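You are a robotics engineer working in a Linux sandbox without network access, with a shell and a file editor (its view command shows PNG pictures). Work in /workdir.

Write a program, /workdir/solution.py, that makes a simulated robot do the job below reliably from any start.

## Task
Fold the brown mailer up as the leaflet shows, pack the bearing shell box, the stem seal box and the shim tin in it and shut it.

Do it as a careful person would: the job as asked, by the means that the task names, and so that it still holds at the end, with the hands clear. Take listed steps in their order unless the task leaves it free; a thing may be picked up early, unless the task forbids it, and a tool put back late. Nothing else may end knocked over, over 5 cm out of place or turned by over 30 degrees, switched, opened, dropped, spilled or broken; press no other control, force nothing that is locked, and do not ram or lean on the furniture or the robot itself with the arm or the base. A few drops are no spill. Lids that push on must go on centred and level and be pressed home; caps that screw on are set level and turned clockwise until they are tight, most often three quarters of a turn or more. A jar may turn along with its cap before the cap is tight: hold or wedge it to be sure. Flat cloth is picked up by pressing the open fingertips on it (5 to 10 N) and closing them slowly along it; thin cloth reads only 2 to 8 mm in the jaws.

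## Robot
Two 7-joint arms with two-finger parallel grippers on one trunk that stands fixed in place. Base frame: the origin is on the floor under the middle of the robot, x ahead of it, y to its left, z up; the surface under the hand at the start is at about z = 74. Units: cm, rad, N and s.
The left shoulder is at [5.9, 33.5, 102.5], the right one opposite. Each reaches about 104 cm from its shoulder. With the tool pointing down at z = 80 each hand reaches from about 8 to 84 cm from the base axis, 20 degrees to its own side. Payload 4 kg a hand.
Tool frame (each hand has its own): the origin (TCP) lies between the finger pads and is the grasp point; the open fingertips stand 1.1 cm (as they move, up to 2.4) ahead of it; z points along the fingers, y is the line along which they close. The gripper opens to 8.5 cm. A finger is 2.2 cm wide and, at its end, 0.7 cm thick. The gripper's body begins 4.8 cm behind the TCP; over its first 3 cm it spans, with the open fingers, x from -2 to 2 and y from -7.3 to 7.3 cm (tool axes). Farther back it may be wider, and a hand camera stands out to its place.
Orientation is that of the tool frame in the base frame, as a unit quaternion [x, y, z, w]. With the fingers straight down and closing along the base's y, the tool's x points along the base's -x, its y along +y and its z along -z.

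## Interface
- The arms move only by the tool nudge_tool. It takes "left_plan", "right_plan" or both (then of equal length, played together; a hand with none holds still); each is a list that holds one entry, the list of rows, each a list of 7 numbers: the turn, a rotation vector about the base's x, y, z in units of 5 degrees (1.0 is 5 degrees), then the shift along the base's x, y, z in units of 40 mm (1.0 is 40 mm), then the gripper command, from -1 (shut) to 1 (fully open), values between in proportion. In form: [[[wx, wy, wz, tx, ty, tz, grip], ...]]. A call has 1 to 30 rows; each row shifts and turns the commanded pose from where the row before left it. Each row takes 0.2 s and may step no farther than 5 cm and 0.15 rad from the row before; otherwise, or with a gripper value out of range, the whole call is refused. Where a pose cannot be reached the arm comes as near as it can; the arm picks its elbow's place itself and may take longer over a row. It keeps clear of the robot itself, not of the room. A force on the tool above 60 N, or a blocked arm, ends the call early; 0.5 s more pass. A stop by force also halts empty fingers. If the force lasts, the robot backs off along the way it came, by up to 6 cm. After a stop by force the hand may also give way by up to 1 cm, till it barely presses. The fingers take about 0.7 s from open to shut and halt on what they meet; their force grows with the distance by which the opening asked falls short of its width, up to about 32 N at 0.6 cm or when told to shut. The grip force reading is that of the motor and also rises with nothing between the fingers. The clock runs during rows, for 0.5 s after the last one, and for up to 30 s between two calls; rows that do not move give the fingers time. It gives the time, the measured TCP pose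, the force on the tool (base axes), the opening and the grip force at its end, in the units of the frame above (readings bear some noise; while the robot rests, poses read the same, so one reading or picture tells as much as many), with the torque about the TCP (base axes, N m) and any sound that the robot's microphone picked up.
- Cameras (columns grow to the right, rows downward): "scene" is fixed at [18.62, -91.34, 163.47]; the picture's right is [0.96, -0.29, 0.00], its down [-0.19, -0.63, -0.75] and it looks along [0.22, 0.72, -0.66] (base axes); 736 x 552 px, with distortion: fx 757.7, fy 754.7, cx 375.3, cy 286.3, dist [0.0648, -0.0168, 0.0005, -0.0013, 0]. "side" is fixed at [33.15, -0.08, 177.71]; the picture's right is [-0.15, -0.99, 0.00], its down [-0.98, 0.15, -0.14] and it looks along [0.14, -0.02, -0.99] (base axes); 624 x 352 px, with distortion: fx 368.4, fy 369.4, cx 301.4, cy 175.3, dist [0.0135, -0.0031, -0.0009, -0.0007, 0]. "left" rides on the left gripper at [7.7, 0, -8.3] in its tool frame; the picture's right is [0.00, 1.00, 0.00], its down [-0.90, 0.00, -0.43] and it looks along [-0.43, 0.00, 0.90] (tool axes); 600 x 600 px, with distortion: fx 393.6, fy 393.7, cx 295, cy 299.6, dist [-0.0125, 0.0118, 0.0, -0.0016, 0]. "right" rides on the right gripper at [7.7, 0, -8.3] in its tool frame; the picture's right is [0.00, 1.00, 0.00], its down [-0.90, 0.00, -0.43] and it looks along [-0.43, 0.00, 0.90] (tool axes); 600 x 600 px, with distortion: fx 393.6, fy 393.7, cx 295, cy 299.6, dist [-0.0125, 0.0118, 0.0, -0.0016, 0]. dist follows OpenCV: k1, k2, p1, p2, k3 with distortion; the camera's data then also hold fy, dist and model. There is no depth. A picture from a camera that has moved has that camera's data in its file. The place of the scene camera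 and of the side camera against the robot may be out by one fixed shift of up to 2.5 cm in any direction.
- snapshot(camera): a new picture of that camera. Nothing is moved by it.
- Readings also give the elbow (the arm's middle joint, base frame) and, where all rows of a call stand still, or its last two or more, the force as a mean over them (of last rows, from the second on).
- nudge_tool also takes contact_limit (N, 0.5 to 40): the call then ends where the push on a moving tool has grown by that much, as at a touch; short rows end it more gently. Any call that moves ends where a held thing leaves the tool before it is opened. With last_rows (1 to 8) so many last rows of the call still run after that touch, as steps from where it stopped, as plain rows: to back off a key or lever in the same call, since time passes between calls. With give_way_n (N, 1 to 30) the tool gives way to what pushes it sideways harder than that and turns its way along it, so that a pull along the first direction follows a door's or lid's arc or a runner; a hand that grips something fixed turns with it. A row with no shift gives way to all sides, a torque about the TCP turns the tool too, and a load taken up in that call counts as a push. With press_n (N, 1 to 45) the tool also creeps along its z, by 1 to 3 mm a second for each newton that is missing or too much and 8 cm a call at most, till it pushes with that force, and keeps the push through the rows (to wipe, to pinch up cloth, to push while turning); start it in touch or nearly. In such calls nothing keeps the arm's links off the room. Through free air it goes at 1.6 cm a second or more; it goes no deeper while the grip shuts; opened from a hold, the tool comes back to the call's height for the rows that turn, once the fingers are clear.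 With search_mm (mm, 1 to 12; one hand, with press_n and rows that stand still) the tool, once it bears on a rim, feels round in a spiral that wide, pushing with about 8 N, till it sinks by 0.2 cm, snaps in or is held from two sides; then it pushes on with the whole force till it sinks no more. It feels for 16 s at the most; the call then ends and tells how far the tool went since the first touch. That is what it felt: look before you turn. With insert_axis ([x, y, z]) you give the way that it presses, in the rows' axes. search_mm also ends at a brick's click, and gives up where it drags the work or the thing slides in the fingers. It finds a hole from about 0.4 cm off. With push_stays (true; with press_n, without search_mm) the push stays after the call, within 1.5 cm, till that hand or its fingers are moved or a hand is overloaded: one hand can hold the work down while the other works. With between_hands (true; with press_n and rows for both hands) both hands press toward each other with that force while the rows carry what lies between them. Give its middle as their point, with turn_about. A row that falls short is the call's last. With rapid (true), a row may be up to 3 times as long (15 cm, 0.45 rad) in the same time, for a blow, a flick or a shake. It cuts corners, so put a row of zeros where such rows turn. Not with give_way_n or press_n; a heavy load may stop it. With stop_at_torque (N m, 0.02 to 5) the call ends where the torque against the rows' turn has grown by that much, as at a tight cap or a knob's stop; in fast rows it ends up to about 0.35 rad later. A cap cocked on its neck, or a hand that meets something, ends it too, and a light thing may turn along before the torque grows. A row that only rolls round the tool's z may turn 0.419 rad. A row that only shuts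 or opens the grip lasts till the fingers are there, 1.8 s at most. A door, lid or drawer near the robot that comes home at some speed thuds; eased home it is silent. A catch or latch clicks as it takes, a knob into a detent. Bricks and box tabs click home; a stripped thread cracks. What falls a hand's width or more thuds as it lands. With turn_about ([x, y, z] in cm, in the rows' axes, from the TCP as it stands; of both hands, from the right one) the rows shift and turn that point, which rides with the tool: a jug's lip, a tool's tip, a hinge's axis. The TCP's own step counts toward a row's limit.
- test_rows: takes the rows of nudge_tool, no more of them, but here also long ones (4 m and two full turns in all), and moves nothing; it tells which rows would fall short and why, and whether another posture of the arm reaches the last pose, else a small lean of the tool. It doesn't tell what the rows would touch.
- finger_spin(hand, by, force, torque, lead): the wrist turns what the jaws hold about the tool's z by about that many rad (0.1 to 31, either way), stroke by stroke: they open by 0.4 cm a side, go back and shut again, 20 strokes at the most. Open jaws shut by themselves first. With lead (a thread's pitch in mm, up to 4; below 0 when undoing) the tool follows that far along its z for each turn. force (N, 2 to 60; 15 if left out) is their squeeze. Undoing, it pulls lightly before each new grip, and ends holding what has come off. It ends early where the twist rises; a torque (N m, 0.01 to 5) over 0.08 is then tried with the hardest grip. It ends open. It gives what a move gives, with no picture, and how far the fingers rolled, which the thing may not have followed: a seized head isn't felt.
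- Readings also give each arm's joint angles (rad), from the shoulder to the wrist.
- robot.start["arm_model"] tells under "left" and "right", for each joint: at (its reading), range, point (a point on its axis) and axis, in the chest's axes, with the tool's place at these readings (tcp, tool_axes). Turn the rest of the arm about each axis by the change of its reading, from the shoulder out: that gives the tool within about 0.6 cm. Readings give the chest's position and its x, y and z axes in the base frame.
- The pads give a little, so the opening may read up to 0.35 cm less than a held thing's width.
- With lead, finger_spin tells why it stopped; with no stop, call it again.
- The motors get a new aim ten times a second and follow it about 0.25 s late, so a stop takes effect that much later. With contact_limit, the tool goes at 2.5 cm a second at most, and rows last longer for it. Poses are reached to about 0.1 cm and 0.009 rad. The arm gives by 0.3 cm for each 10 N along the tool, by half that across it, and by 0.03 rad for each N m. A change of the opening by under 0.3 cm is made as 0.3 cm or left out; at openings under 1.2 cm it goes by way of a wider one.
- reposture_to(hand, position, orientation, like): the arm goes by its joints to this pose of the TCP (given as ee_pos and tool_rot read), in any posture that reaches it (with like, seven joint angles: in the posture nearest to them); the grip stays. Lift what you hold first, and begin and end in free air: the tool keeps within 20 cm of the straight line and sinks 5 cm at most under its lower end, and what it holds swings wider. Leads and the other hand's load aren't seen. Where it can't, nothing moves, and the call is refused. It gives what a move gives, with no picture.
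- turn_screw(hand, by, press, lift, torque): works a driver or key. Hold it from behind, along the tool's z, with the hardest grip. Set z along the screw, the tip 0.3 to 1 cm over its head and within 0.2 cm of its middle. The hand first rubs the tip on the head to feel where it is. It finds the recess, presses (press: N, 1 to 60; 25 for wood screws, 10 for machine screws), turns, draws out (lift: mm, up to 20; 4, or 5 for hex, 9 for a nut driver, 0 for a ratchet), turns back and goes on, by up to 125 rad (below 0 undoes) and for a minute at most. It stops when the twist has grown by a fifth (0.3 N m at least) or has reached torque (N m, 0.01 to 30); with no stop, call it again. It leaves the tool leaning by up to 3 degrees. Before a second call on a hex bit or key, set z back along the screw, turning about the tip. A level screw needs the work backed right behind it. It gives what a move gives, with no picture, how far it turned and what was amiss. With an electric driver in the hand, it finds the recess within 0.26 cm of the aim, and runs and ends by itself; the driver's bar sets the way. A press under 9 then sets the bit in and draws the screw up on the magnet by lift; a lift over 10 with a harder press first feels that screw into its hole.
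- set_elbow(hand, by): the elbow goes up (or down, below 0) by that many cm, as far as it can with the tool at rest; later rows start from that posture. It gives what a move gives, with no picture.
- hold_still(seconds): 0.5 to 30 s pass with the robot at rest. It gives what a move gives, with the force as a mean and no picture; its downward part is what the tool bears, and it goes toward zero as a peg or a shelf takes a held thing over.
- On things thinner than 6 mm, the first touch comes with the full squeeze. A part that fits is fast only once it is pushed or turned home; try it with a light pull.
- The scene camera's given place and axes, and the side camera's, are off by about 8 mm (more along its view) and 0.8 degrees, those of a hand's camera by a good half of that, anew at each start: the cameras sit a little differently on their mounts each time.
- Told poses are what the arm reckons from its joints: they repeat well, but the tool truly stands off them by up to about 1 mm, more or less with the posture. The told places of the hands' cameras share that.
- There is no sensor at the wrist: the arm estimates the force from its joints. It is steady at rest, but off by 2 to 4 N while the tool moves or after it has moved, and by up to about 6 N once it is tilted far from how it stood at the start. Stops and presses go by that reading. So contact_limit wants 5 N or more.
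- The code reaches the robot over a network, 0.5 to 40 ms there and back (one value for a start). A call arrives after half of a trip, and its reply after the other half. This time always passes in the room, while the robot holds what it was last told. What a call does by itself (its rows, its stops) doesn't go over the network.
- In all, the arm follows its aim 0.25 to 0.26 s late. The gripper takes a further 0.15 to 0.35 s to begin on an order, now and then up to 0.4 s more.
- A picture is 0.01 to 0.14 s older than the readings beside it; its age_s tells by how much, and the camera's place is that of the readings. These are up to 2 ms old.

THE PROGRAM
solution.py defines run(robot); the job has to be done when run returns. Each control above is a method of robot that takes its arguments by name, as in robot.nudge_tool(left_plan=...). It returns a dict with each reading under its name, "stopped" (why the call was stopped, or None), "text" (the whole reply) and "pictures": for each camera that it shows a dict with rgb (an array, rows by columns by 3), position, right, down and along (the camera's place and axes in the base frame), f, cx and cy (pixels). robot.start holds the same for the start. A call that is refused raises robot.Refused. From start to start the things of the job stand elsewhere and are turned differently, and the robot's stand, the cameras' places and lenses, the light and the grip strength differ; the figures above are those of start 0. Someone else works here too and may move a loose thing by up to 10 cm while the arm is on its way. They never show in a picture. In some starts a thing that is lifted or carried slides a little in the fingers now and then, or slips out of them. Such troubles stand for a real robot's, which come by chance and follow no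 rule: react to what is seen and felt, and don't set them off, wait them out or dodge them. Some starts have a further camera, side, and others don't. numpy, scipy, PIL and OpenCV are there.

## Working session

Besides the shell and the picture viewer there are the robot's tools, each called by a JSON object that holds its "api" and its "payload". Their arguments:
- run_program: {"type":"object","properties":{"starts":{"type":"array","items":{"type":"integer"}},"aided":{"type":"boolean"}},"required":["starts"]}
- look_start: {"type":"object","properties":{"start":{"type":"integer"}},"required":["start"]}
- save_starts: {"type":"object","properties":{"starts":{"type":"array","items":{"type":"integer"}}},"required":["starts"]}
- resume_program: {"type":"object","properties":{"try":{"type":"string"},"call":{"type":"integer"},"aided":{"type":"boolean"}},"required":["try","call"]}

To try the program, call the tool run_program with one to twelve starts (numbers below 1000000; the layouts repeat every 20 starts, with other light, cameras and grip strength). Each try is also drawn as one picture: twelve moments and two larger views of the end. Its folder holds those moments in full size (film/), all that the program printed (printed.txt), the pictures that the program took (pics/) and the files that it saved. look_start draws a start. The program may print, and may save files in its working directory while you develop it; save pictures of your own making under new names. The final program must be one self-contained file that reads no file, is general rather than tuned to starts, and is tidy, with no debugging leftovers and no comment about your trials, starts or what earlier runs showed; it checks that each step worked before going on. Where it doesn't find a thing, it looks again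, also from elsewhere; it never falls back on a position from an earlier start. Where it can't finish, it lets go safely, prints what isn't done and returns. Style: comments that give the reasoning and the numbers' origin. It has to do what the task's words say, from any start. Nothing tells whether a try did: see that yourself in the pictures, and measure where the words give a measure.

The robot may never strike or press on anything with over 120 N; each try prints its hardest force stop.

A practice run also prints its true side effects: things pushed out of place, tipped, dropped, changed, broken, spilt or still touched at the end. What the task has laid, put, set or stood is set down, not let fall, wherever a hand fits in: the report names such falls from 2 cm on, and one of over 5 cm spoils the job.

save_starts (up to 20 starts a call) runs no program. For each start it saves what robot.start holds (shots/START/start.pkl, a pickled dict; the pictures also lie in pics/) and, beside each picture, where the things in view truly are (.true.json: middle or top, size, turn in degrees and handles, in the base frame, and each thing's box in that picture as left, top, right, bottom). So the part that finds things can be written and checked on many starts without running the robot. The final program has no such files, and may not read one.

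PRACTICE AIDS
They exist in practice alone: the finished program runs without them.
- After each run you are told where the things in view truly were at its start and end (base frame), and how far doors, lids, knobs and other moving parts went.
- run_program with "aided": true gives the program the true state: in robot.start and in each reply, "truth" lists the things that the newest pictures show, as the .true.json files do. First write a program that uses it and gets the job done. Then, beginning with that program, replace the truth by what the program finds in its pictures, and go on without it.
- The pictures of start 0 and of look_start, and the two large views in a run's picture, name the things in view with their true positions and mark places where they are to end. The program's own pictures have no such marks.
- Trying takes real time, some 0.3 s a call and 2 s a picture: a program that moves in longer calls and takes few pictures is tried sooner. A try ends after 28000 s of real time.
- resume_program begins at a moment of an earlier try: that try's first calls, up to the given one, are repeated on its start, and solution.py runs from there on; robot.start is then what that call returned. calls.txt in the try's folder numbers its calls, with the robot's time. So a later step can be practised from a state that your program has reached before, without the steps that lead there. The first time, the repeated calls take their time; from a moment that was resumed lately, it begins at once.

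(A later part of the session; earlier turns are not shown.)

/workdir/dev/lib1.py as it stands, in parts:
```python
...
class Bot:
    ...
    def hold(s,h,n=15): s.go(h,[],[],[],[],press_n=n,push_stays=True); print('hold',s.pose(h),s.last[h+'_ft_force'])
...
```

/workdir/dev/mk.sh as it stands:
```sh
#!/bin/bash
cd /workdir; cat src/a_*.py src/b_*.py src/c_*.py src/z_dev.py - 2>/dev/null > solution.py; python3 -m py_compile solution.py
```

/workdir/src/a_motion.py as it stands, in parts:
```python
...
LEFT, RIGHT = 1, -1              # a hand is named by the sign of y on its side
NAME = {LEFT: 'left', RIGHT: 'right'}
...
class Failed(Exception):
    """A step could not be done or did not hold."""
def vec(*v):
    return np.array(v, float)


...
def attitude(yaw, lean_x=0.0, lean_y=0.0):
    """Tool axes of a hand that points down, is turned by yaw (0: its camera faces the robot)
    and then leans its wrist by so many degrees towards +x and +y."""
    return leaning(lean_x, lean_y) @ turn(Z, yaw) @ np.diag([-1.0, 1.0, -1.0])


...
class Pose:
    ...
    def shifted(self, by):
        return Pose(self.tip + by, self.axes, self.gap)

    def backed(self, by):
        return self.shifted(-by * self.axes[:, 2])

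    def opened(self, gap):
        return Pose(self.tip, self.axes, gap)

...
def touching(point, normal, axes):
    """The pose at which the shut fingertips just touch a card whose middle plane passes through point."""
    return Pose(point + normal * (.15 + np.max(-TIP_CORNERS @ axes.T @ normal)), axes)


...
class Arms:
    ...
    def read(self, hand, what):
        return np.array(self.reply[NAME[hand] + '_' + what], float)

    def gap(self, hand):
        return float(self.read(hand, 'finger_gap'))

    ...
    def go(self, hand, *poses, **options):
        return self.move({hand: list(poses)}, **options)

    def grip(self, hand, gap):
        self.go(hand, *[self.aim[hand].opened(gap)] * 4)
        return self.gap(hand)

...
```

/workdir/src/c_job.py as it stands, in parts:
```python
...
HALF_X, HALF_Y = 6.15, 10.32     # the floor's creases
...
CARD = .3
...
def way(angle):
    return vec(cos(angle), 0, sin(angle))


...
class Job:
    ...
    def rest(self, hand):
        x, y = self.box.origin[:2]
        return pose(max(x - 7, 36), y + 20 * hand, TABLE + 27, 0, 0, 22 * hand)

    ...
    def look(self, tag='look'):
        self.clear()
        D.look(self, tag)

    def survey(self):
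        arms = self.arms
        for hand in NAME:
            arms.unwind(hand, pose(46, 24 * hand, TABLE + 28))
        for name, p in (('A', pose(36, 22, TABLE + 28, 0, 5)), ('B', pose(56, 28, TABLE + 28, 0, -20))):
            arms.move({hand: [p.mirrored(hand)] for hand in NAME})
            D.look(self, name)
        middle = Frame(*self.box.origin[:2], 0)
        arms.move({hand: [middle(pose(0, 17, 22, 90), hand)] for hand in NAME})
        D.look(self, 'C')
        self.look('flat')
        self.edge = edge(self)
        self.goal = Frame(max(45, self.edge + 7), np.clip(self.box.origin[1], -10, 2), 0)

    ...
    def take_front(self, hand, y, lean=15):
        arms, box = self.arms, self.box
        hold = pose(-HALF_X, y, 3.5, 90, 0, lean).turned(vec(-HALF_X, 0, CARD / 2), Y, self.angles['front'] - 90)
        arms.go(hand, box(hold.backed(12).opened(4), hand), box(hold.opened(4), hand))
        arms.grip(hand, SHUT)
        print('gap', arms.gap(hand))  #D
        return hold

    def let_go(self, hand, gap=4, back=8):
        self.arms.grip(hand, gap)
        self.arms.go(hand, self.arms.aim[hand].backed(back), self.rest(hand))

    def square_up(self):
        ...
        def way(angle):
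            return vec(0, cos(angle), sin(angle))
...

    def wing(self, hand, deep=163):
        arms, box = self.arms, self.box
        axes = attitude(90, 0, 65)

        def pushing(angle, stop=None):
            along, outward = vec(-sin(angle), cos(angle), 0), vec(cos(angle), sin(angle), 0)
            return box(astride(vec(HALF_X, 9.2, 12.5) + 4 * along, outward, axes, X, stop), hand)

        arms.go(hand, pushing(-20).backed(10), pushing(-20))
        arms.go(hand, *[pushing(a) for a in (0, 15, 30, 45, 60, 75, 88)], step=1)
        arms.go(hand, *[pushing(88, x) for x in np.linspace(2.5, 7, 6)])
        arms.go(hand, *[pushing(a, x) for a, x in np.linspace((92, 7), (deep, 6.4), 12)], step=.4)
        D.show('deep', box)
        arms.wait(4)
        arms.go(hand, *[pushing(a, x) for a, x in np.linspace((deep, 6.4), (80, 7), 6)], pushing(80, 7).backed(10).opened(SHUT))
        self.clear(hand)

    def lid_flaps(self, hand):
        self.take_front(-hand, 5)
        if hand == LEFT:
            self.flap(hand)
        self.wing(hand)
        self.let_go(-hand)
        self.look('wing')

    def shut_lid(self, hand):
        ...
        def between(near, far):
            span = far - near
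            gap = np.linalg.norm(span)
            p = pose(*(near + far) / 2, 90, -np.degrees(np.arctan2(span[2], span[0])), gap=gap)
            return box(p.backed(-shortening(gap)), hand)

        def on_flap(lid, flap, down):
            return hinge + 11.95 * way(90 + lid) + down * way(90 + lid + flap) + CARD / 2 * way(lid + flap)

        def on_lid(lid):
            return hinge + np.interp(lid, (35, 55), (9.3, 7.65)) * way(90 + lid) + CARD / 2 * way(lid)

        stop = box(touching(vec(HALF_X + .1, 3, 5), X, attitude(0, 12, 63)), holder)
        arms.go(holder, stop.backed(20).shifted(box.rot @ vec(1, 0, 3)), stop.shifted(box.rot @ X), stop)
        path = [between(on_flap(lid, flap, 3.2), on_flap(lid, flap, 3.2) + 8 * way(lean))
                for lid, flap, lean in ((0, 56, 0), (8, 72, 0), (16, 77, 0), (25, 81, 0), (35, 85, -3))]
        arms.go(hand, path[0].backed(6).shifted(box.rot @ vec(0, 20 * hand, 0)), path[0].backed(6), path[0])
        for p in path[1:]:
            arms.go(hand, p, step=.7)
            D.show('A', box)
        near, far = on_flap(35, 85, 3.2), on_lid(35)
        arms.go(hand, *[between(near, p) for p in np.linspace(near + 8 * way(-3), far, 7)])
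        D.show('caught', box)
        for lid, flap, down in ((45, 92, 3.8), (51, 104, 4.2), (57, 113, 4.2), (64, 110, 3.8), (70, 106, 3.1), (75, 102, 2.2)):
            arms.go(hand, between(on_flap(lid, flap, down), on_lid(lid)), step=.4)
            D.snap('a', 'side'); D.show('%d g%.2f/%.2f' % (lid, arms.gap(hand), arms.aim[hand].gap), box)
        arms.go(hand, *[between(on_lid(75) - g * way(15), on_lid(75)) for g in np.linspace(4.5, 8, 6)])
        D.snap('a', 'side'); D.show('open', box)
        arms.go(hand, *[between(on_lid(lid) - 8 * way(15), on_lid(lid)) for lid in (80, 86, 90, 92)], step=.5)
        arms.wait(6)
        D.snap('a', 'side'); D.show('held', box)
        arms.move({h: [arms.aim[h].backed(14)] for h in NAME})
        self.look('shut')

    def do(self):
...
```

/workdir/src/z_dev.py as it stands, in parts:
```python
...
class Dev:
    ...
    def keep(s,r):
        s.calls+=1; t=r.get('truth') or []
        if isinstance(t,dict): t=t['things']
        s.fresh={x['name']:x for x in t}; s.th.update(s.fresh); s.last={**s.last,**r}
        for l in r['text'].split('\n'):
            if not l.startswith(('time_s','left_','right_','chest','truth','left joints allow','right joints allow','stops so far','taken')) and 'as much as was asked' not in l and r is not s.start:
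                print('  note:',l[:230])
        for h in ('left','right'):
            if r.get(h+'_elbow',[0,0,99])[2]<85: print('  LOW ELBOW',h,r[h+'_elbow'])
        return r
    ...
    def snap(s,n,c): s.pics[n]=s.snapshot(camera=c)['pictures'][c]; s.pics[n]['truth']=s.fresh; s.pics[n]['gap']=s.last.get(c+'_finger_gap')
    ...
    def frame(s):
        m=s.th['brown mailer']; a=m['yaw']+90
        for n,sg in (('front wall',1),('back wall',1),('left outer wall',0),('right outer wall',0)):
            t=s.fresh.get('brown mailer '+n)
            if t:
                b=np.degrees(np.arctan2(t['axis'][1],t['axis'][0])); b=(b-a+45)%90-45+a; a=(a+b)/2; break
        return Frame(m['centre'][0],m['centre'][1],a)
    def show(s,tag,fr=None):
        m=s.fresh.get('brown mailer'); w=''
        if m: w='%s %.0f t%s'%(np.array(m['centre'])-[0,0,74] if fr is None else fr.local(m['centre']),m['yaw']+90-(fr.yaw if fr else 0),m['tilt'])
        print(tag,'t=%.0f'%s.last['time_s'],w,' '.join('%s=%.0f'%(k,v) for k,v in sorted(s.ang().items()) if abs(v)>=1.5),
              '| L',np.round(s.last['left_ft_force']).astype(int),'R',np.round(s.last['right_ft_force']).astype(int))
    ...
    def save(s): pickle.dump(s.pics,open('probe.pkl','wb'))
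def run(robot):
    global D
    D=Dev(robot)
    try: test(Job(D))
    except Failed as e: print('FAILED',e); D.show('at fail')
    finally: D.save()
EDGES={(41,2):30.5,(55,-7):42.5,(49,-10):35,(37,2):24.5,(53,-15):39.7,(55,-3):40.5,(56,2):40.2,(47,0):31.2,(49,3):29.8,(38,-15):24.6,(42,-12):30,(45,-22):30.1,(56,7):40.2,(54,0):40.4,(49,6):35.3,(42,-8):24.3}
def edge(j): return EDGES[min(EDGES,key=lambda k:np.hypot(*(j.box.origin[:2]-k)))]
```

{"api": "resume_program", "payload": {"try": "050_start8", "call": 221, "aided": true}}

```text
start 8: the program ran to its end; ended at 582 s after 69 calls; force stops 0; side effects: none; picture: runs/054_start8/film.png
truly, at the start (base frame, cm): brown mailer middle [49.3, 3.4, 74.1], turned -88.0 degrees; bearing shell box middle [43.7, -29.4, 74.8], turned -174.0 degrees; brown mailer inside top [49.7, 3.4, 74.3], turned -88.0 degrees; stem seal box middle [58.2, 35.8, 74.8], turned 175.0 degrees; shim tin middle [72.9, -16.8, 74.8], turned -79.0 degrees; brown mailer right inner wall middle [50.0, -17.9, 74.2], turned to 0.0 degrees (shut 90.0, open 0.0); brown mailer right wall top middle [49.8, -14.2, 74.2], turned to 0.0 degrees (shut 90.0, open 0.0); brown mailer right outer wall middle [49.7, -10.4, 74.1], turned to -0.0 degrees (shut 90.0, open 0.0); brown mailer right front ear middle [40.2, -9.7, 74.2], turned to -0.0 degrees (shut 90.0, open 0.0); brown mailer left inner wall middle [48.6, 24.7, 74.1], turned to 0.0 degrees (shut 90.0, open 0.0); brown mailer left wall top middle [48.7, 21.0, 74.1], turned to 0.0 degrees (shut 90.0, open 0.0); brown mailer left outer wall middle [48.8, 17.2, 74.1], turned to -0.0 degrees (shut 90.0, open 0.0); brown mailer right back ear middle [59.2, -9.1, 74.1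], turned to 0.0 degrees (shut 90.0, open 0.0); brown mailer left back ear middle [58.3, 16.4, 74.1], turned to 0.0 degrees (shut 90.0, open 0.0); brown mailer left front ear middle [39.4, 15.8, 74.1], turned to -0.0 degrees (shut 90.0, open 0.0); brown mailer left lid wing middle [68.0, 15.8, 74.1], turned to 0.0 degrees (shut 90.0, open 0.0)
truly, at the end (base frame, cm): brown mailer middle [40.6, 3.1, 74.1], turned -94.0 degrees; bearing shell box middle [41.1, 2.6, 75.1], turned 177.0 degrees; brown mailer inside top [41.0, 3.1, 74.3], turned -94.0 degrees; stem seal box middle [40.7, 9.3, 75.1], turned -3.0 degrees; shim tin middle [43.2, -2.8, 75.1], turned -77.0 degrees; brown mailer left lid wing middle [42.1, 12.3, 85.0], turned to 88.3 degrees (shut 90.0, open 0.0); brown mailer right lid wing middle [40.8, -6.0, 85.0], turned to 93.1 degrees (shut 90.0, open 0.0); brown mailer tuck flap middle [37.6, 3.3, 91.1], turned to 64.4 degrees (shut 90.0, open 0.0); brown mailer left wall top middle [41.3, 13.1, 81.1], turned to 88.6 degrees (shut 90.0, open 0.0); brown mailer right wall top middle [39.9, -6.9, 81.1], turned to 82.8 degrees (shut 90.0, open 0.0); brown mailer lid middle [43.7, 2.9, 86.2], turned to 29.9 degrees (shut 90.0, open 0.0); brown mailer left outer wall middle [41.3, 13.4, 77.6], turned to 89.6 degrees (shut 90.0, open 0.0); brown mailer left inner wall middle [41.2, 12.7, 77.7], turned to 90.8 degrees (shut 90.0, open 0.0); brown mailer left front ear middle [37.9, 13.3, 77.4], turned to 89.6 degrees (shut 90.0, open 0.0); brown mailer right outer wall middle [39.9, -7.2, 77.6], turned to 89.6 degrees (shut 90.0, open 0.0); brown mailer right inner wall middle [39.9, -6.5, 77.7], turned to 96.6 degrees (shut 90.0, open 0.0)
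truly, parts that move: brown mailer right inner wall turns from 90 (shut) to 0 (open) degrees: 0 at the start, 0 to 97.3 on the way, 96.6 at the end; brown mailer right wall top turns from 90 (shut) to 0 (open) degrees: 0 at the start, 0 to 82.8 on the way, 82.8 at the end; brown mailer right outer wall turns from 90 (shut) to 0 (open) degrees: -0 at the start, -0 to 89.7 on the way, 89.6 at the end; brown mailer right front ear turns from 90 (shut) to 0 (open) degrees: -0 at the start, -0 to -0 on the way, -0 at the end; brown mailer left inner wall turns from 90 (shut) to 0 (open) degrees: 0 at the start, 0 to 90.8 on the way, 90.8 at the end; brown mailer left wall top turns from 90 (shut) to 0 (open) degrees: 0 at the start, 0 to 94.7 on the way, 88.6 at the end; brown mailer left outer wall turns from 90 (shut) to 0 (open) degrees: -0 at the start, -0 to 89.6 on the way, 89.6 at the end; brown mailer right back ear turns from 90 (shut) to 0 (open) degrees: 0 at the start, 0 to 89.6 on the way, 89.6 at the end
.01  0.85 -1.85  1.84  0.58  1.29  2.23] [-0.73  1.11 -2.09  1.83  0.87  1.52  1.8 ] call 26
gap 0.31
deep t=524 [0.18 0.22 0.2 ] 1 t0 B=91 F=90 T=65 lbe=90 lfe=90 li=85 lo=90 lt=94 ri=97 rt=82 rw=160 | L [-2  2  0] R [ 2 -2 -1]
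== 05_wing t=541 [46.7  2.2  0.1] -5 t0 F=90 T=65 lfe=90 li=85 lo=90 lt=94 lw=83 ri=97 ro=90 rt=82 rw=93 | L [0 0 0] R [ 1  0 -1]
     joints [-1.02  0.86 -1.85  1.84  0.58  1.29  2.23] [-0.73  1.11 -2.09  1.83  0.87  1.52  1.8 ] call 40
A t=551 [0.  0.  0.1] 0 t0 B=91 F=90 Lid=7 T=72 li=85 lt=94 lw=83 ri=97 ro=90 rt=82 rw=93 | L [0 0 0] R [ 1 -1 -2]
A t=552 [0.  0.  0.1] 0 t0 B=91 F=90 Lid=11 T=80 li=85 lt=94 lw=83 ri=97 ro=90 rt=82 rw=93 | L [1 1 1] R [ 1 -1 -2]
A t=553 [0.  0.  0.1] 0 t0 B=91 F=90 Lid=12 T=93 li=85 lt=94 lw=83 ri=97 ro=90 rt=82 rw=93 | L [1 0 0] R [ 1 -1 -2]
A t=555 [-0.4  -0.04  0.1 ] 0 t0 B=91 F=90 Lid=7 T=66 li=85 lt=94 lw=83 ri=97 ro=90 rt=82 rw=93 | L [ 1  2 -2] R [ 1  1 -2]
caught t=557 [-5.51 -0.09  0.1 ] 1 t0 B=90 F=90 Lid=-8 T=77 li=85 lt=94 lw=83 ri=97 ro=90 rt=82 rw=93 | L [1 1 1] R [ 1  0 -2]
45 g6.77/5.27 t=559 [-5.51 -0.09  0.1 ] 1 t0 B=90 F=90 T=89 li=85 lt=94 lw=83 ri=97 ro=90 rt=83 rw=93 | L [ 0  3 15] R [ 1  0 -2]
51 g7.17/5.27 t=561 [-5.51 -0.09  0.2 ] 1 t0 B=91 F=90 Lid=6 T=102 li=85 lt=94 lw=83 ri=97 ro=90 rt=83 rw=93 | L [ 0  5 21] R [ 1  0 -2]
57 g7.41/4.94 t=562 [-5.51 -0.09  0.2 ] 1 t0 B=91 F=90 Lid=12 T=109 li=85 lt=94 lw=83 ri=97 ro=90 rt=83 rw=93 | L [-3  2 23] R [ 1  0 -2]
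64 g7.41/4.91 t=563 [-5.51 -0.09  0.9 ] 1 t7 B=89 F=90 Lid=29 T=103 li=85 lt=94 lw=84 ri=97 ro=90 rt=83 rw=93 | L [-3  3 23] R [ 1 -1 -3]
70 g7.07/4.79 t=564 [-5.02 -0.04  1.5 ] 0 t13 B=88 F=90 Lid=48 T=100 li=86 lt=94 lw=88 ri=97 ro=90 rt=83 rw=93 | L [-2  0 13] R [ 1  0 -3]
75 g7.11/4.62 t=565 [-5.02 -0.04  1.5 ] 0 t13 B=88 F=90 Lid=44 T=100 li=86 lt=94 lw=88 ri=97 ro=90 rt=83 rw=93 | L [ 1  2 21] R [ 1  0 -3]
open t=567 [-5.01 -0.14  1.4 ] 0 t11 B=86 F=90 Lid=53 T=98 li=86 lt=94 lw=88 ri=97 ro=90 rt=83 rw=93 | L [-1  2 24] R [ 1  0 -3]
held t=576 [-4.88 -0.43  1.1 ] 1 t9 B=84 F=91 Lid=58 T=102 li=91 lt=89 lw=88 ri=97 ro=90 rt=83 rw=93 | L [-7  6 53] R [ 1  0 -3]
  note: stopped in row 3 (left hand): the held thing left the tool; the commanded pose is now the measured one
== 08_shut t=582 [40.6  3.1  0.1] -4 t0 F=90 Lid=30 T=64 lfe=90 li=91 lo=90 lt=89 lw=88 ri=97 ro=90 rt=83 rw=93 | L [ 0  1 -2] R [1 0 0]
     joints [-1.    0.9  -1.89  1.83  0.62  1.32  2.19] [-0.79  1.03 -2.01  1.83  0.8   1.43  1.89] call 69
```

```bash
cd /workdir; head -12 runs/054_start8/printed.txt | cut -c1-200; grep -v ELBOW runs/046_start8/printed.txt | cut -c1-160 | tail -22
```

```text
== 01_look t=439 [46.6  2.2  0.1] -5 t0 F=90 lfe=90 li=85 lo=90 lt=95 ri=97 ro=90 rt=82 | L [-2  0  0] R [ 1  0 -1]
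     joints [-0.99  0.9  -1.89  1.84  0.63  1.33  2.18] [-0.72  1.13 -2.11  1.83  0.89  1.54  1.79] call 4
gap 0.27
pinch 0.31 t=457 [0.  0.  0.1] -0 t0 B=89 F=90 lfe=90 rbe=90 ri=97 ro=90 rt=82 | L [0 1 4] R [1 0 0]
deep t=463 [0.1  0.01 0.2 ] -0 t0 B=89 F=90 T=115 lbe=90 lt=95 lw=-11 rbe=90 ri=97 ro=90 rt=82 | L [-3 -1  4] R [2 1 0]
deep t=487 [ 0.12 -0.19  0.2 ] -1 t0 B=90 F=90 T=66 lbe=90 li=85 lt=94 lw=159 rbe=90 ri=97 ro=90 rt=82 | L [-1  0  3] R [ 2 -1  0]
== 03_wing t=504 [46.6  2.2  0.1] -5 t0 F=90 T=66 lfe=90 li=85 lo=90 lt=94 lw=92 ri=97 ro=90 rt=82 | L [ 0  0 -1] R [ 2  0 -1]
     joints [-1.01  0.85 -1.85  1.84  0.58  1.29  2.23] [-0.73  1.11 -2.09  1.83  0.87  1.52  1.8 ] call 26
gap 0.31
deep t=524 [0.18 0.22 0.2 ] 1 t0 B=91 F=90 T=65 lbe=90 lfe=90 li=85 lo=90 lt=94 ri=97 rt=82 rw=160 | L [-2  2  0] R [ 2 -2 -1]
== 05_wing t=541 [46.7  2.2  0.1] -5 t0 F=90 T=65 lfe=90 li=85 lo=90 lt=94 lw=83 ri=97 ro=90 rt=82 rw=93 | L [0 0 0] R [ 1  0 -1]
     joints [-1.02  0.86 -1.85  1.84  0.58  1.29  2.23] [-0.73  1.11 -2.09  1.83  0.87  1.52  1.8 ] call 40
start t=346 [0.  0.  0.1] -0 t0 F=90 lfe=90 li=85 lo=90 lt=95 rfe=90 ri=97 ro=90 rt=82 | L [ 1  0 -1] R [ 1 -1  0]
gap 0.27
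pinch t=364 [-0.01  0.1   0.1 ] -0 t0 B=89 F=90 li=85 rbe=90 rfe=90 ri=97 ro=90 rt=82 | L [0 1 4] R [-4 -7 23]
deep t=369 [-0.01  0.1   0.1 ] -0 t0 B=89 F=90 T=115 lt=95 lw=-11 rbe=90 rfe=90 ri=97 ro=90 rt=82 | L [-2 -1  5] R [-3 -6 22]
flap t=380 [0.09 0.11 0.1 ] -0 t0 B=89 F=90 lfe=90 li=85 lo=90 rbe=90 rfe=90 ri=97 ro=90 rt=82 | L [-1  2  4] R [-3 -6 23]
45 t=388 [0.08 0.21 0.1 ] -0 t0 B=91 F=90 li=85 lo=90 lt=94 lw=30 rbe=90 rfe=90 ri=97 ro=90 rt=82 | L [2 1 2] R [-3 -6 23]
88 t=389 [0.08 0.21 0.1 ] -0 t0 B=91 F=90 li=85 lo=90 lt=94 lw=87 rbe=90 rfe=90 ri=97 ro=90 rt=82 | L [1 3 2] R [-3 -6 23]
open t=391 [0.08 0.21 0.1 ] -0 t0 B=91 F=90 li=85 lo=90 lt=94 lw=89 rbe=90 rfe=90 ri=97 ro=90 rt=82 | L [-2  4  2] R [-2 -6 22]
deep t=394 [0.08 0.21 0.1 ] -0 t0 B=90 F=90 T=66 lt=94 lw=148 rbe=90 rfe=90 ri=97 ro=90 rt=82 | L [-2  3  4] R [-2 -6 22]
wing t=405 [0.08 0.21 0.1 ] -0 t0 B=90 F=90 lfe=90 li=85 lo=90 lt=94 rbe=90 rfe=90 ri=97 ro=90 rt=82 | L [1 1 0] R [-2 -6 24]
45 t=421 [0.  0.  0.1] 0 t0 B=91 F=90 lfe=90 li=85 lo=90 lt=94 rbe=90 ri=97 ro=90 rt=82 rw=32 | L [-7  5 23] R [ 3 -2 -2]
88 t=423 [0.  0.  0.1] 0 t0 B=91 F=90 lfe=90 li=85 lo=90 lt=94 rbe=90 ri=97 ro=90 rt=82 rw=87 | L [-7  5 22] R [ 2 -4 -1]
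open t=424 [0.  0.  0.1] 0 t0 B=91 F=90 lfe=90 li=85 lo=90 lt=94 rbe=90 ri=97 ro=90 rt=82 rw=88 | L [-7  5 23] R [-1 -3  0]
deep t=427 [0.1  0.01 0.1 ] 0 t0 B=90 F=90 lfe=90 li=85 lo=90 lt=94 rbe=90 ri=97 rt=82 rw=151 | L [-7  5 22] R [ 0 -2  0]
wing t=439 [ 0.11 -0.09  0.1 ] 0 t0 B=90 F=90 lfe=90 li=85 lo=90 lt=94 rbe=90 rfe=90 ri=97 ro=90 rt=82 | L [-6  4 22] R [2 2 0]
end t=442 [0.  0.  0.1] 0 t0 B=89 F=90 T=66 lfe=90 lo=90 lt=94 lw=86 rbe=90 rfe=90 ri=97 ro=90 rt=82 rw=86 | L [-2  0  0] R [2 0 0]
```

```bash
cd /workdir; python3 - <<'E'
s=open('src/c_job.py').read()
s=s.replace('''        arms.go(hand, box(hold.backed(12).opened(4), hand), box(hold.opened(4), hand))
''','''        over = hold.backed(5).opened(4)
        arms.go(hand, box(over.shifted(vec(-5, 0, 6)), hand), box(over, hand), box(hold.opened(4), hand))
''')
s=s.replace('''    def let_go(self, hand, gap=4, back=8):
        self.arms.grip(hand, gap)
        self.arms.go(hand, self.arms.aim[hand].backed(back), self.rest(hand))
''','''    def let_go(self, hand):
        self.arms.grip(hand, 4)
        over = self.arms.aim[hand].backed(5)
        self.arms.go(hand, over, over.shifted(self.box.rot @ vec(-5, 0, 6)), self.rest(hand))
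''')
s=s.replace("        self.take_front(-hand, 5)\n","        self.take_front(-hand, 3, 5)\n")
s=s.replace("max(45, self.edge + 7)","max(45, self.edge + 9)")
open('src/c_job.py','w').write(s)
E
dev/mk.sh <<'E'
def test(j):
    D.snap('x','side'); j.box=D.frame(); j.look()
    for hand in NAME: j.lid_flaps(hand)
    j.shut_lid(LEFT)
E
```

```text
(no output)
```

{"api": "resume_program", "payload": {"try": "050_start8", "call": 221, "aided": true}}

```text
start 8: the program ran to its end; ended at 570 s after 62 calls; force stops 1, the hardest at 63 N; side effects: mailer lid is still touched; mailer flap is still touched; shell box does not stay where it was left; picture: runs/055_start8/film.png
truly, at the start (base frame, cm): brown mailer middle [49.3, 3.4, 74.1], turned -88.0 degrees; bearing shell box middle [43.7, -29.4, 74.8], turned -174.0 degrees; brown mailer inside top [49.7, 3.4, 74.3], turned -88.0 degrees; stem seal box middle [58.2, 35.8, 74.8], turned 175.0 degrees; shim tin middle [72.9, -16.8, 74.8], turned -79.0 degrees; brown mailer right inner wall middle [50.0, -17.9, 74.2], turned to 0.0 degrees (shut 90.0, open 0.0); brown mailer right wall top middle [49.8, -14.2, 74.2], turned to 0.0 degrees (shut 90.0, open 0.0); brown mailer right outer wall middle [49.7, -10.4, 74.1], turned to -0.0 degrees (shut 90.0, open 0.0); brown mailer right front ear middle [40.2, -9.7, 74.2], turned to -0.0 degrees (shut 90.0, open 0.0); brown mailer left inner wall middle [48.6, 24.7, 74.1], turned to 0.0 degrees (shut 90.0, open 0.0); brown mailer left wall top middle [48.7, 21.0, 74.1], turned to 0.0 degrees (shut 90.0, open 0.0); brown mailer left outer wall middle [48.8, 17.2, 74.1], turned to -0.0 degrees (shut 90.0, open 0.0); brown mailer right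 back ear middle [59.2, -9.1, 74.1], turned to 0.0 degrees (shut 90.0, open 0.0); brown mailer left back ear middle [58.3, 16.4, 74.1], turned to 0.0 degrees (shut 90.0, open 0.0); brown mailer left front ear middle [39.4, 15.8, 74.1], turned to -0.0 degrees (shut 90.0, open 0.0); brown mailer left lid wing middle [68.0, 15.8, 74.1], turned to 0.0 degrees (shut 90.0, open 0.0)
truly, at the end (base frame, cm): brown mailer middle [42.2, 2.2, 74.9], turned -94.0 degrees; bearing shell box middle [42.9, 1.7, 75.8], turned 176.0 degrees; brown mailer inside top [42.6, 2.2, 75.0], turned -94.0 degrees; stem seal box middle [42.6, 8.4, 75.9], turned -3.0 degrees; shim tin middle [45.0, -3.7, 75.4], turned -76.0 degrees; brown mailer lid middle [45.6, 2.0, 85.6], turned to 48.7 degrees (shut 90.0, open 0.0); brown mailer tuck flap middle [39.5, 2.4, 88.3], turned to 90.2 degrees (shut 90.0, open 0.0); brown mailer back wall middle [48.8, 1.7, 77.6], turned to 87.1 degrees (shut 90.0, open 0.0); brown mailer front wall middle [36.4, 2.7, 79.0], turned to 89.4 degrees (shut 90.0, open 0.0); brown mailer right lid wing middle [42.9, -6.9, 84.0], turned to 92.7 degrees (shut 90.0, open 0.0); brown mailer left lid wing middle [44.3, 11.1, 84.0], turned to 93.5 degrees (shut 90.0, open 0.0); brown mailer right back ear middle [45.3, -8.1, 77.9], turned to 89.5 degrees (shut 90.0, open 0.0); brown mailer right wall top middle [42.2, -7.8, 81.8], turned to 82.6 degrees (shut 90.0, open 0.0); brown mailer left wall top middle [43.8, 12.2, 81.7], turned to 91.7 degrees (shut 90.0, open 0.0); brown mailer right inner wall middle [41.8, -7.4, 78.4], turned to 96.7 degrees (shut 90.0, open 0.0); brown mailer left inner wall middle [43.3, 11.8, 78.3], turned to 87.7 degrees (shut 90.0, open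 0.0)
truly, parts that move: brown mailer right inner wall turns from 90 (shut) to 0 (open) degrees: 0 at the start, 0 to 97.3 on the way, 96.7 at the end; brown mailer right wall top turns from 90 (shut) to 0 (open) degrees: 0 at the start, 0 to 82.6 on the way, 82.6 at the end; brown mailer right outer wall turns from 90 (shut) to 0 (open) degrees: -0 at the start, -0 to 89.7 on the way, 89.6 at the end; brown mailer right front ear turns from 90 (shut) to 0 (open) degrees: -0 at the start, -0 to -0 on the way, -0 at the end; brown mailer left inner wall turns from 90 (shut) to 0 (open) degrees: 0 at the start, 0 to 87.7 on the way, 87.7 at the end; brown mailer left wall top turns from 90 (shut) to 0 (open) degrees: 0 at the start, 0 to 94.7 on the way, 91.7 at the end; brown mailer left outer wall turns from 90 (shut) to 0 (open) degrees: -0 at the start, -0 to 89.6 on the way, 89.6 at the end; brown mailer right back ear turns from 90 (shut) to 0 (open) degrees: 0 at the start, 0 to 89.6 on the way, 89.5 at the end
1.8 ] call 26
gap 0.27
deep t=523 [0.19 0.12 0.2 ] 1 t0 F=90 T=65 lfe=90 li=85 lo=90 lt=94 ri=97 ro=90 rt=82 rw=160 | L [-2  3  1] R [ 1 -3 -1]
== 05_wing t=541 [46.7  2.2  0.1] -5 t0 F=90 T=65 lfe=90 li=85 lo=90 lt=94 lw=94 ri=97 ro=90 rt=82 rw=93 | L [-2 -1  1] R [1 0 0]
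     joints [-1.02  0.84 -1.84  1.83  0.56  1.28  2.25] [-0.73  1.12 -2.1   1.83  0.88  1.52  1.79] call 40
A t=551 [0.  0.  0.1] -0 t0 B=91 F=90 Lid=6 T=74 lbe=90 li=85 lw=94 ri=97 ro=90 rt=82 rw=93 | L [-1  2 -2] R [0 1 0]
A t=552 [0.  0.  0.1] -0 t0 B=91 F=90 Lid=12 T=80 lbe=90 lt=94 lw=94 ri=97 ro=90 rt=82 rw=93 | L [0 1 1] R [0 1 0]
A t=553 [0.  0.  0.1] -0 t0 B=91 F=90 Lid=12 T=94 lbe=90 lt=94 lw=94 ri=97 ro=90 rt=82 rw=93 | L [-1  1  2] R [0 1 0]
A t=554 [0.  0.  0.1] -0 t0 B=91 F=90 Lid=9 T=66 lbe=90 lt=94 lw=94 ri=97 ro=90 rt=82 rw=93 | L [0 2 1] R [0 1 0]
caught t=556 [-5.41 -0.05  0.1 ] 1 t0 B=90 Lid=-8 T=74 lbe=90 li=85 lt=94 lw=94 ri=97 ro=90 rt=82 rw=93 | L [1 1 0] R [0 1 0]
45 g6.87/5.27 t=558 [-5.41 -0.05  0.1 ] 1 t0 B=90 F=90 T=86 lbe=90 lt=94 lw=94 ri=97 ro=90 rt=82 rw=93 | L [ 0  2 15] R [1 1 0]
51 g7.24/5.27 t=559 [-5.41 -0.05  0.1 ] 1 t0 B=90 F=90 Lid=5 T=98 li=85 lt=94 lw=94 ri=97 ro=90 rt=82 rw=93 | L [ 0  4 23] R [0 1 0]
57 g7.62/4.94 t=561 [-5.41 -0.05  0.2 ] 1 t0 B=90 F=90 Lid=11 T=106 li=85 lt=94 lw=94 ri=97 ro=90 rt=82 rw=93 | L [-2  5 27] R [0 1 0]
64 g7.75/4.91 t=562 [-5.41 -0.05  0.2 ] 1 t0 B=90 F=90 Lid=15 T=106 li=85 lt=94 lw=94 ri=97 ro=90 rt=82 rw=93 | L [-4  7 33] R [0 1 0]
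  note: stopped in row 2 (left hand): the held thing left the tool; the commanded pose is now the measured one
70 g7.07/4.79 t=564 [-5.01 -0.12  0.5 ] -0 t4 B=88 F=90 Lid=34 T=107 li=85 lo=90 lt=94 lw=94 ri=97 ro=90 rt=83 rw=93 | L [-3  2 10] R [0 0 0]
75 g7.07/4.62 t=565 [-4.8 -0.2  1.7] -0 t15 B=88 F=90 Lid=46 T=100 li=85 lt=94 lw=94 ri=97 ro=90 rt=83 rw=93 | L [ 2  2 24] R [0 0 0]
open t=568 [-4.9  -0.21  1.4 ] 1 t12 B=85 F=89 Lid=54 T=99 li=85 lt=94 lw=94 ri=97 ro=90 rt=83 rw=93 | L [ 1  2 29] R [0 0 0]
  note: stopped in row 7 (left hand): the force on the tool passed its limit at 63 N (the readings are from after the stop); the commanded pose is now the measured one
FAILED a move was stopped: stopped in row 7 (left hand): the force on the tool passed its limit at 63 N (the readings are from after the stop); the commanded pose is now the measured one
at fail t=570 [42.2  2.2  0.9] -4 t7 B=87 F=89 Lid=49 T=90 li=88 lt=92 lw=94 ri=97 ro=90 rt=83 rw=93 | L [-3  2 10] R [ 0  0 -1]
```

```bash
cd /workdir; python3 - <<'E'
s=open('src/c_job.py').read()
a=s.index("        def on_lid(lid):"); b=s.index("        arms.go(hand, *[between(on_lid(75) - g")
s=s[:a]+'''        def on_lid(lid):
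            return hinge + np.interp(lid, (10, 55), (10.9, 7.65)) * way(90 + lid) + CARD / 2 * way(lid)

        stop = box(touching(vec(HALF_X + .1, 3, 5), X, attitude(0, 12, 63)), holder)
        arms.go(holder, stop.backed(20).shifted(box.rot @ vec(1, 0, 3)), stop.shifted(box.rot @ X), stop)
        near, far = on_flap(10, 84, 4.2), on_lid(10)
        wide = between(near, far + 2.5 * X)
        arms.go(hand, wide.shifted(box.rot @ vec(1, 20 * hand, 7)), wide.shifted(box.rot @ vec(1, 0, 7)), wide.shifted(box.rot @ vec(1, 0, 3)))
        arms.go(hand, wide, step=.7)
        D.show('A', box)
        arms.go(hand, *[between(near, p) for p in np.linspace(far + 2.5 * X, far, 6)])
        D.show('caught', box)
        for lid, flap, down in ((22, 86, 4.2), (35, 88, 4.2), (45, 93, 4.2), (51, 104, 4.2), (57, 113, 4.2), (64, 110, 3.8), (70, 106, 3.1), (75, 102, 2.2)):
            arms.go(hand, between(on_flap(lid, flap, down), on_lid(lid)), step=.5)
            D.snap('a', 'side'); D.show('%d g%.2f/%.2f' % (lid, arms.gap(hand), arms.aim[hand].gap), box)
            if arms.gap(hand) > arms.aim[hand].gap + .6: raise Failed('wedged')
'''+s[b:]
s=s.replace("deep=163","deep=159")
open('src/c_job.py','w').write(s)
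E
dev/mk.sh <<'E'
def test(j):
    D.snap('x','side'); j.box=D.frame(); j.look()
    j.shut_lid(LEFT)
E
```

```text
(no output)
```

{"api": "resume_program", "payload": {"try": "055_start8", "call": 261, "aided": true}}

```text
start 8: the program ran to its end; ended at 582 s after 33 calls; force stops 0; side effects: none; picture: runs/056_start8/film.png
truly, at the start (base frame, cm): brown mailer middle [49.3, 3.4, 74.1], turned -88.0 degrees; bearing shell box middle [43.7, -29.4, 74.8], turned -174.0 degrees; brown mailer inside top [49.7, 3.4, 74.3], turned -88.0 degrees; stem seal box middle [58.2, 35.8, 74.8], turned 175.0 degrees; shim tin middle [72.9, -16.8, 74.8], turned -79.0 degrees; brown mailer right inner wall middle [50.0, -17.9, 74.2], turned to 0.0 degrees (shut 90.0, open 0.0); brown mailer right wall top middle [49.8, -14.2, 74.2], turned to 0.0 degrees (shut 90.0, open 0.0); brown mailer right outer wall middle [49.7, -10.4, 74.1], turned to -0.0 degrees (shut 90.0, open 0.0); brown mailer right front ear middle [40.2, -9.7, 74.2], turned to -0.0 degrees (shut 90.0, open 0.0); brown mailer left inner wall middle [48.6, 24.7, 74.1], turned to 0.0 degrees (shut 90.0, open 0.0); brown mailer left wall top middle [48.7, 21.0, 74.1], turned to 0.0 degrees (shut 90.0, open 0.0); brown mailer left outer wall middle [48.8, 17.2, 74.1], turned to -0.0 degrees (shut 90.0, open 0.0); brown mailer right back ear middle [59.2, -9.1, 74.1], turned to 0.0 degrees (shut 90.0, open 0.0); brown mailer left back ear middle [58.3, 16.4, 74.1], turned to 0.0 degrees (shut 90.0, open 0.0); brown mailer left front ear middle [39.4, 15.8, 74.1], turned to -0.0 degrees (shut 90.0, open 0.0); brown mailer left lid wing middle [68.0, 15.8, 74.1], turned to 0.0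 degrees (shut 90.0, open 0.0)
truly, at the end (base frame, cm): brown mailer middle [46.8, 2.2, 74.1], turned -95.0 degrees; stem seal box middle [46.9, 8.4, 75.1], turned -3.0 degrees; brown mailer right wall top middle [46.0, -7.8, 81.1], turned to 82.3 degrees (shut 90.0, open 0.0); brown mailer left wall top middle [47.6, 12.1, 81.0], turned to 94.3 degrees (shut 90.0, open 0.0); brown mailer right front ear middle [42.6, -7.5, 77.5], turned to 89.6 degrees (shut 90.0, open 0.0); brown mailer right lid wing middle [46.1, -6.9, 78.4], turned to 92.7 degrees (shut 90.0, open 0.0); brown mailer left front ear middle [44.2, 12.4, 77.5], turned to 89.5 degrees (shut 90.0, open 0.0); brown mailer right outer wall middle [46.0, -8.2, 77.6], turned to 89.6 degrees (shut 90.0, open 0.0); brown mailer right inner wall middle [46.0, -7.4, 77.7], turned to 97.0 degrees (shut 90.0, open 0.0); brown mailer left lid wing middle [47.6, 11.2, 78.4], turned to 93.3 degrees (shut 90.0, open 0.0); brown mailer left outer wall middle [47.7, 12.5, 77.6], turned to 89.6 degrees (shut 90.0, open 0.0); brown mailer left inner wall middle [47.6, 11.8, 77.6], turned to 85.1 degrees (shut 90.0, open 0.0); brown mailer lid middle [46.8, 2.2, 81.0], turned to 89.4 degrees (shut 90.0, open 0.0); brown mailer tuck flap middle [40.9, 2.6, 77.8], turned to 90.2 degrees (shut 90.0, open 0.0); brown mailer front wall middle [40.6, 2.7, 77.6], turned to 89.2 degrees (shut 90.0, open 0.0); brown mailer back wall middle [52.9, 1.7, 77.6], turned to 91.1 degrees (shut 90.0, open 0.0)
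truly, parts that move: brown mailer right inner wall turns from 90 (shut) to 0 (open) degrees: 0 at the start, 0 to 97.3 on the way, 97 at the end; brown mailer right wall top turns from 90 (shut) to 0 (open) degrees: 0 at the start, 0 to 82.3 on the way, 82.3 at the end; brown mailer right outer wall turns from 90 (shut) to 0 (open) degrees: -0 at the start, -0 to 89.7 on the way, 89.6 at the end; brown mailer right front ear turns from 90 (shut) to 0 (open) degrees: -0 at the start, -0 to 89.6 on the way, 89.6 at the end; brown mailer left inner wall turns from 90 (shut) to 0 (open) degrees: 0 at the start, 0 to 85.1 on the way, 85.1 at the end; brown mailer left wall top turns from 90 (shut) to 0 (open) degrees: 0 at the start, 0 to 94.7 on the way, 94.3 at the end; brown mailer left outer wall turns from 90 (shut) to 0 (open) degrees: -0 at the start, -0 to 89.6 on the way, 89.6 at the end; brown mailer right back ear turns from 90 (shut) to 0 (open) degrees: 0 at the start, 0 to 89.6 on the way, 89.6 at the end
ook t=541 [46.7  2.2  0.1] -5 t0 F=90 T=65 lfe=90 li=85 lo=90 lt=94 lw=94 ri=97 ro=90 rt=82 rw=93 | L [-2 -1  0] R [ 2  0 -1]
     joints [-1.02  0.84 -1.83  1.83  0.57  1.28  2.25] [-0.73  1.12 -2.1   1.83  0.88  1.53  1.8 ] call 4
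A t=552 [0.  0.  0.1] -0 t0 B=90 F=90 Lid=3 T=91 lbe=90 lt=94 lw=94 ri=97 ro=90 rt=82 rw=93 | L [-2 -1  2] R [ 0  0 -1]
caught t=554 [0.  0.  0.1] -0 t0 B=91 F=90 Lid=8 T=85 lbe=90 lt=94 lw=94 ri=97 ro=90 rt=82 rw=93 | L [0 0 1] R [ 0  0 -1]
22 g5.00/4.93 t=556 [0.  0.  0.1] -0 t0 B=91 F=90 Lid=19 T=87 lbe=90 lt=94 lw=94 ri=97 ro=90 rt=82 rw=93 | L [0 2 2] R [ 1  0 -2]
35 g5.41/5.37 t=558 [0.  0.  0.1] -0 t0 B=91 F=90 Lid=32 T=89 lbe=90 lt=94 lw=94 ri=97 ro=90 rt=82 rw=93 | L [0 0 3] R [ 1 -1 -1]
45 g5.58/5.59 t=559 [0.  0.  0.1] -0 t0 B=91 F=90 Lid=42 T=94 li=85 lt=94 lw=94 ri=97 ro=90 rt=82 rw=93 | L [0 0 4] R [ 1 -1 -1]
  note: stopped in row 3 (left hand): the held thing left the tool; the commanded pose is now the measured one
51 g5.27/5.29 t=560 [0.  0.  0.1] -0 t0 B=91 F=90 Lid=48 T=104 li=85 lt=94 lw=94 ri=97 ro=90 rt=82 rw=93 | L [-1  1  3] R [ 1 -1 -1]
  note: stopped in row 3 (left hand): the held thing left the tool; the commanded pose is now the measured one
57 g5.03/4.94 t=562 [0.1  0.01 0.1 ] -0 t0 B=91 F=90 Lid=54 T=110 lfe=90 lt=94 lw=94 ri=97 ro=90 rt=82 rw=93 | L [-2  0  0] R [ 1 -2 -1]
64 g5.03/4.91 t=564 [0.1  0.01 0.1 ] -0 t0 B=91 F=90 Lid=60 T=109 lfe=90 lt=94 lw=94 ri=97 ro=90 rt=82 rw=93 | L [-3  1  2] R [ 1 -1 -1]
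  note: stopped in row 2 (left hand): the held thing left the tool; the commanded pose is now the measured one
70 g4.90/4.79 t=565 [0.1  0.01 0.1 ] -0 t0 B=91 F=90 Lid=66 T=105 lfe=90 lt=94 lw=94 ri=97 ro=90 rt=82 rw=93 | L [-2  1  0] R [ 1 -1 -1]
  note: stopped in row 2 (left hand): the held thing left the tool; the commanded pose is now the measured one
75 g4.56/4.62 t=567 [0.1  0.01 0.1 ] -0 t0 B=91 F=90 Lid=73 T=102 lfe=90 lt=94 lw=94 ri=97 ro=90 rt=82 rw=93 | L [-1  1  0] R [ 1 -2 -2]
open t=568 [0.1  0.01 0.1 ] -0 t0 B=91 F=90 Lid=73 T=102 lfe=90 lt=94 lw=94 ri=97 ro=90 rt=82 rw=93 | L [2 0 1] R [ 1 -2 -1]
held t=577 [0.1  0.01 0.1 ] -0 t0 B=91 F=89 Lid=89 T=90 lfe=90 lt=94 lw=93 ri=97 ro=90 rt=82 rw=93 | L [0 0 2] R [ 1 -2 -1]
== 04_shut t=582 [46.8  2.2  0.1] -5 t0 B=91 F=89 Lid=89 lbe=90 lfe=90 li=85 lo=90 lt=94 lw=93 rfe=90 ri=97 ro=90 rt=82 rw=93 | L [ 0  1 -1] R [ 2  0 -1]
     joints [-1.    0.89 -1.88  1.84  0.62  1.32  2.19] [-0.78  1.04 -2.02  1.83  0.81  1.45  1.88] call 33
```

```bash
cd /workdir; python3 - <<'E'
s=open('src/c_job.py').read()
a=s.index("        for lid, flap, down in ((22"); b=s.index("        arms.go(hand, *[between(on_lid(75) - g")
s=s[:a]+'''        for part in (((22, 86, 4.2), (35, 88, 4.2)), ((45, 93, 4.2), (51, 104, 4.2)), ((57, 113, 4.2), (64, 110, 3.8)),
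                     ((70, 106, 3.1), (75, 102, 2.2))):
            arms.go(hand, *[between(on_flap(*p), on_lid(p[0])) for p in part], step=.5)
            D.show('%d g%.2f/%.2f' % (part[-1][0], arms.gap(hand), arms.aim[hand].gap), box)
            if arms.gap(hand) > arms.aim[hand].gap + .6: raise Failed('wedged')
'''+s[b:]
s=s.replace("D.snap('a', 'side'); ","")
open('src/c_job.py','w').write(s)
s=open('src/z_dev.py').read()
s=s.replace('''    D=Dev(robot)
    try: test(Job(D))
    except Failed as e: print('FAILED',e); D.show('at fail')
    finally: D.save()
''','''    import sys,traceback
    out=sys.stdout; sys.stdout=open('log.txt','w',buffering=1)
    D=Dev(robot)
    try: test(Job(D))
    except Failed as e: print('FAILED',e); D.show('at fail')
    except Exception: print(traceback.format_exc()[-500:])
    finally:
        sys.stdout.close(); sys.stdout=out; D.save()
        print(''.join([l[:150] for l in open('log.txt') if 'joints' not in l][-2:]))
''')
s=s.replace("and 'as much as was asked' not in l","and 'as much as was asked' not in l and 'left the tool' not in l")
open('src/z_dev.py','w').write(s)
E
dev/mk.sh <<'E'
def test(j): j.do()
E
```

```text
(no output)
```

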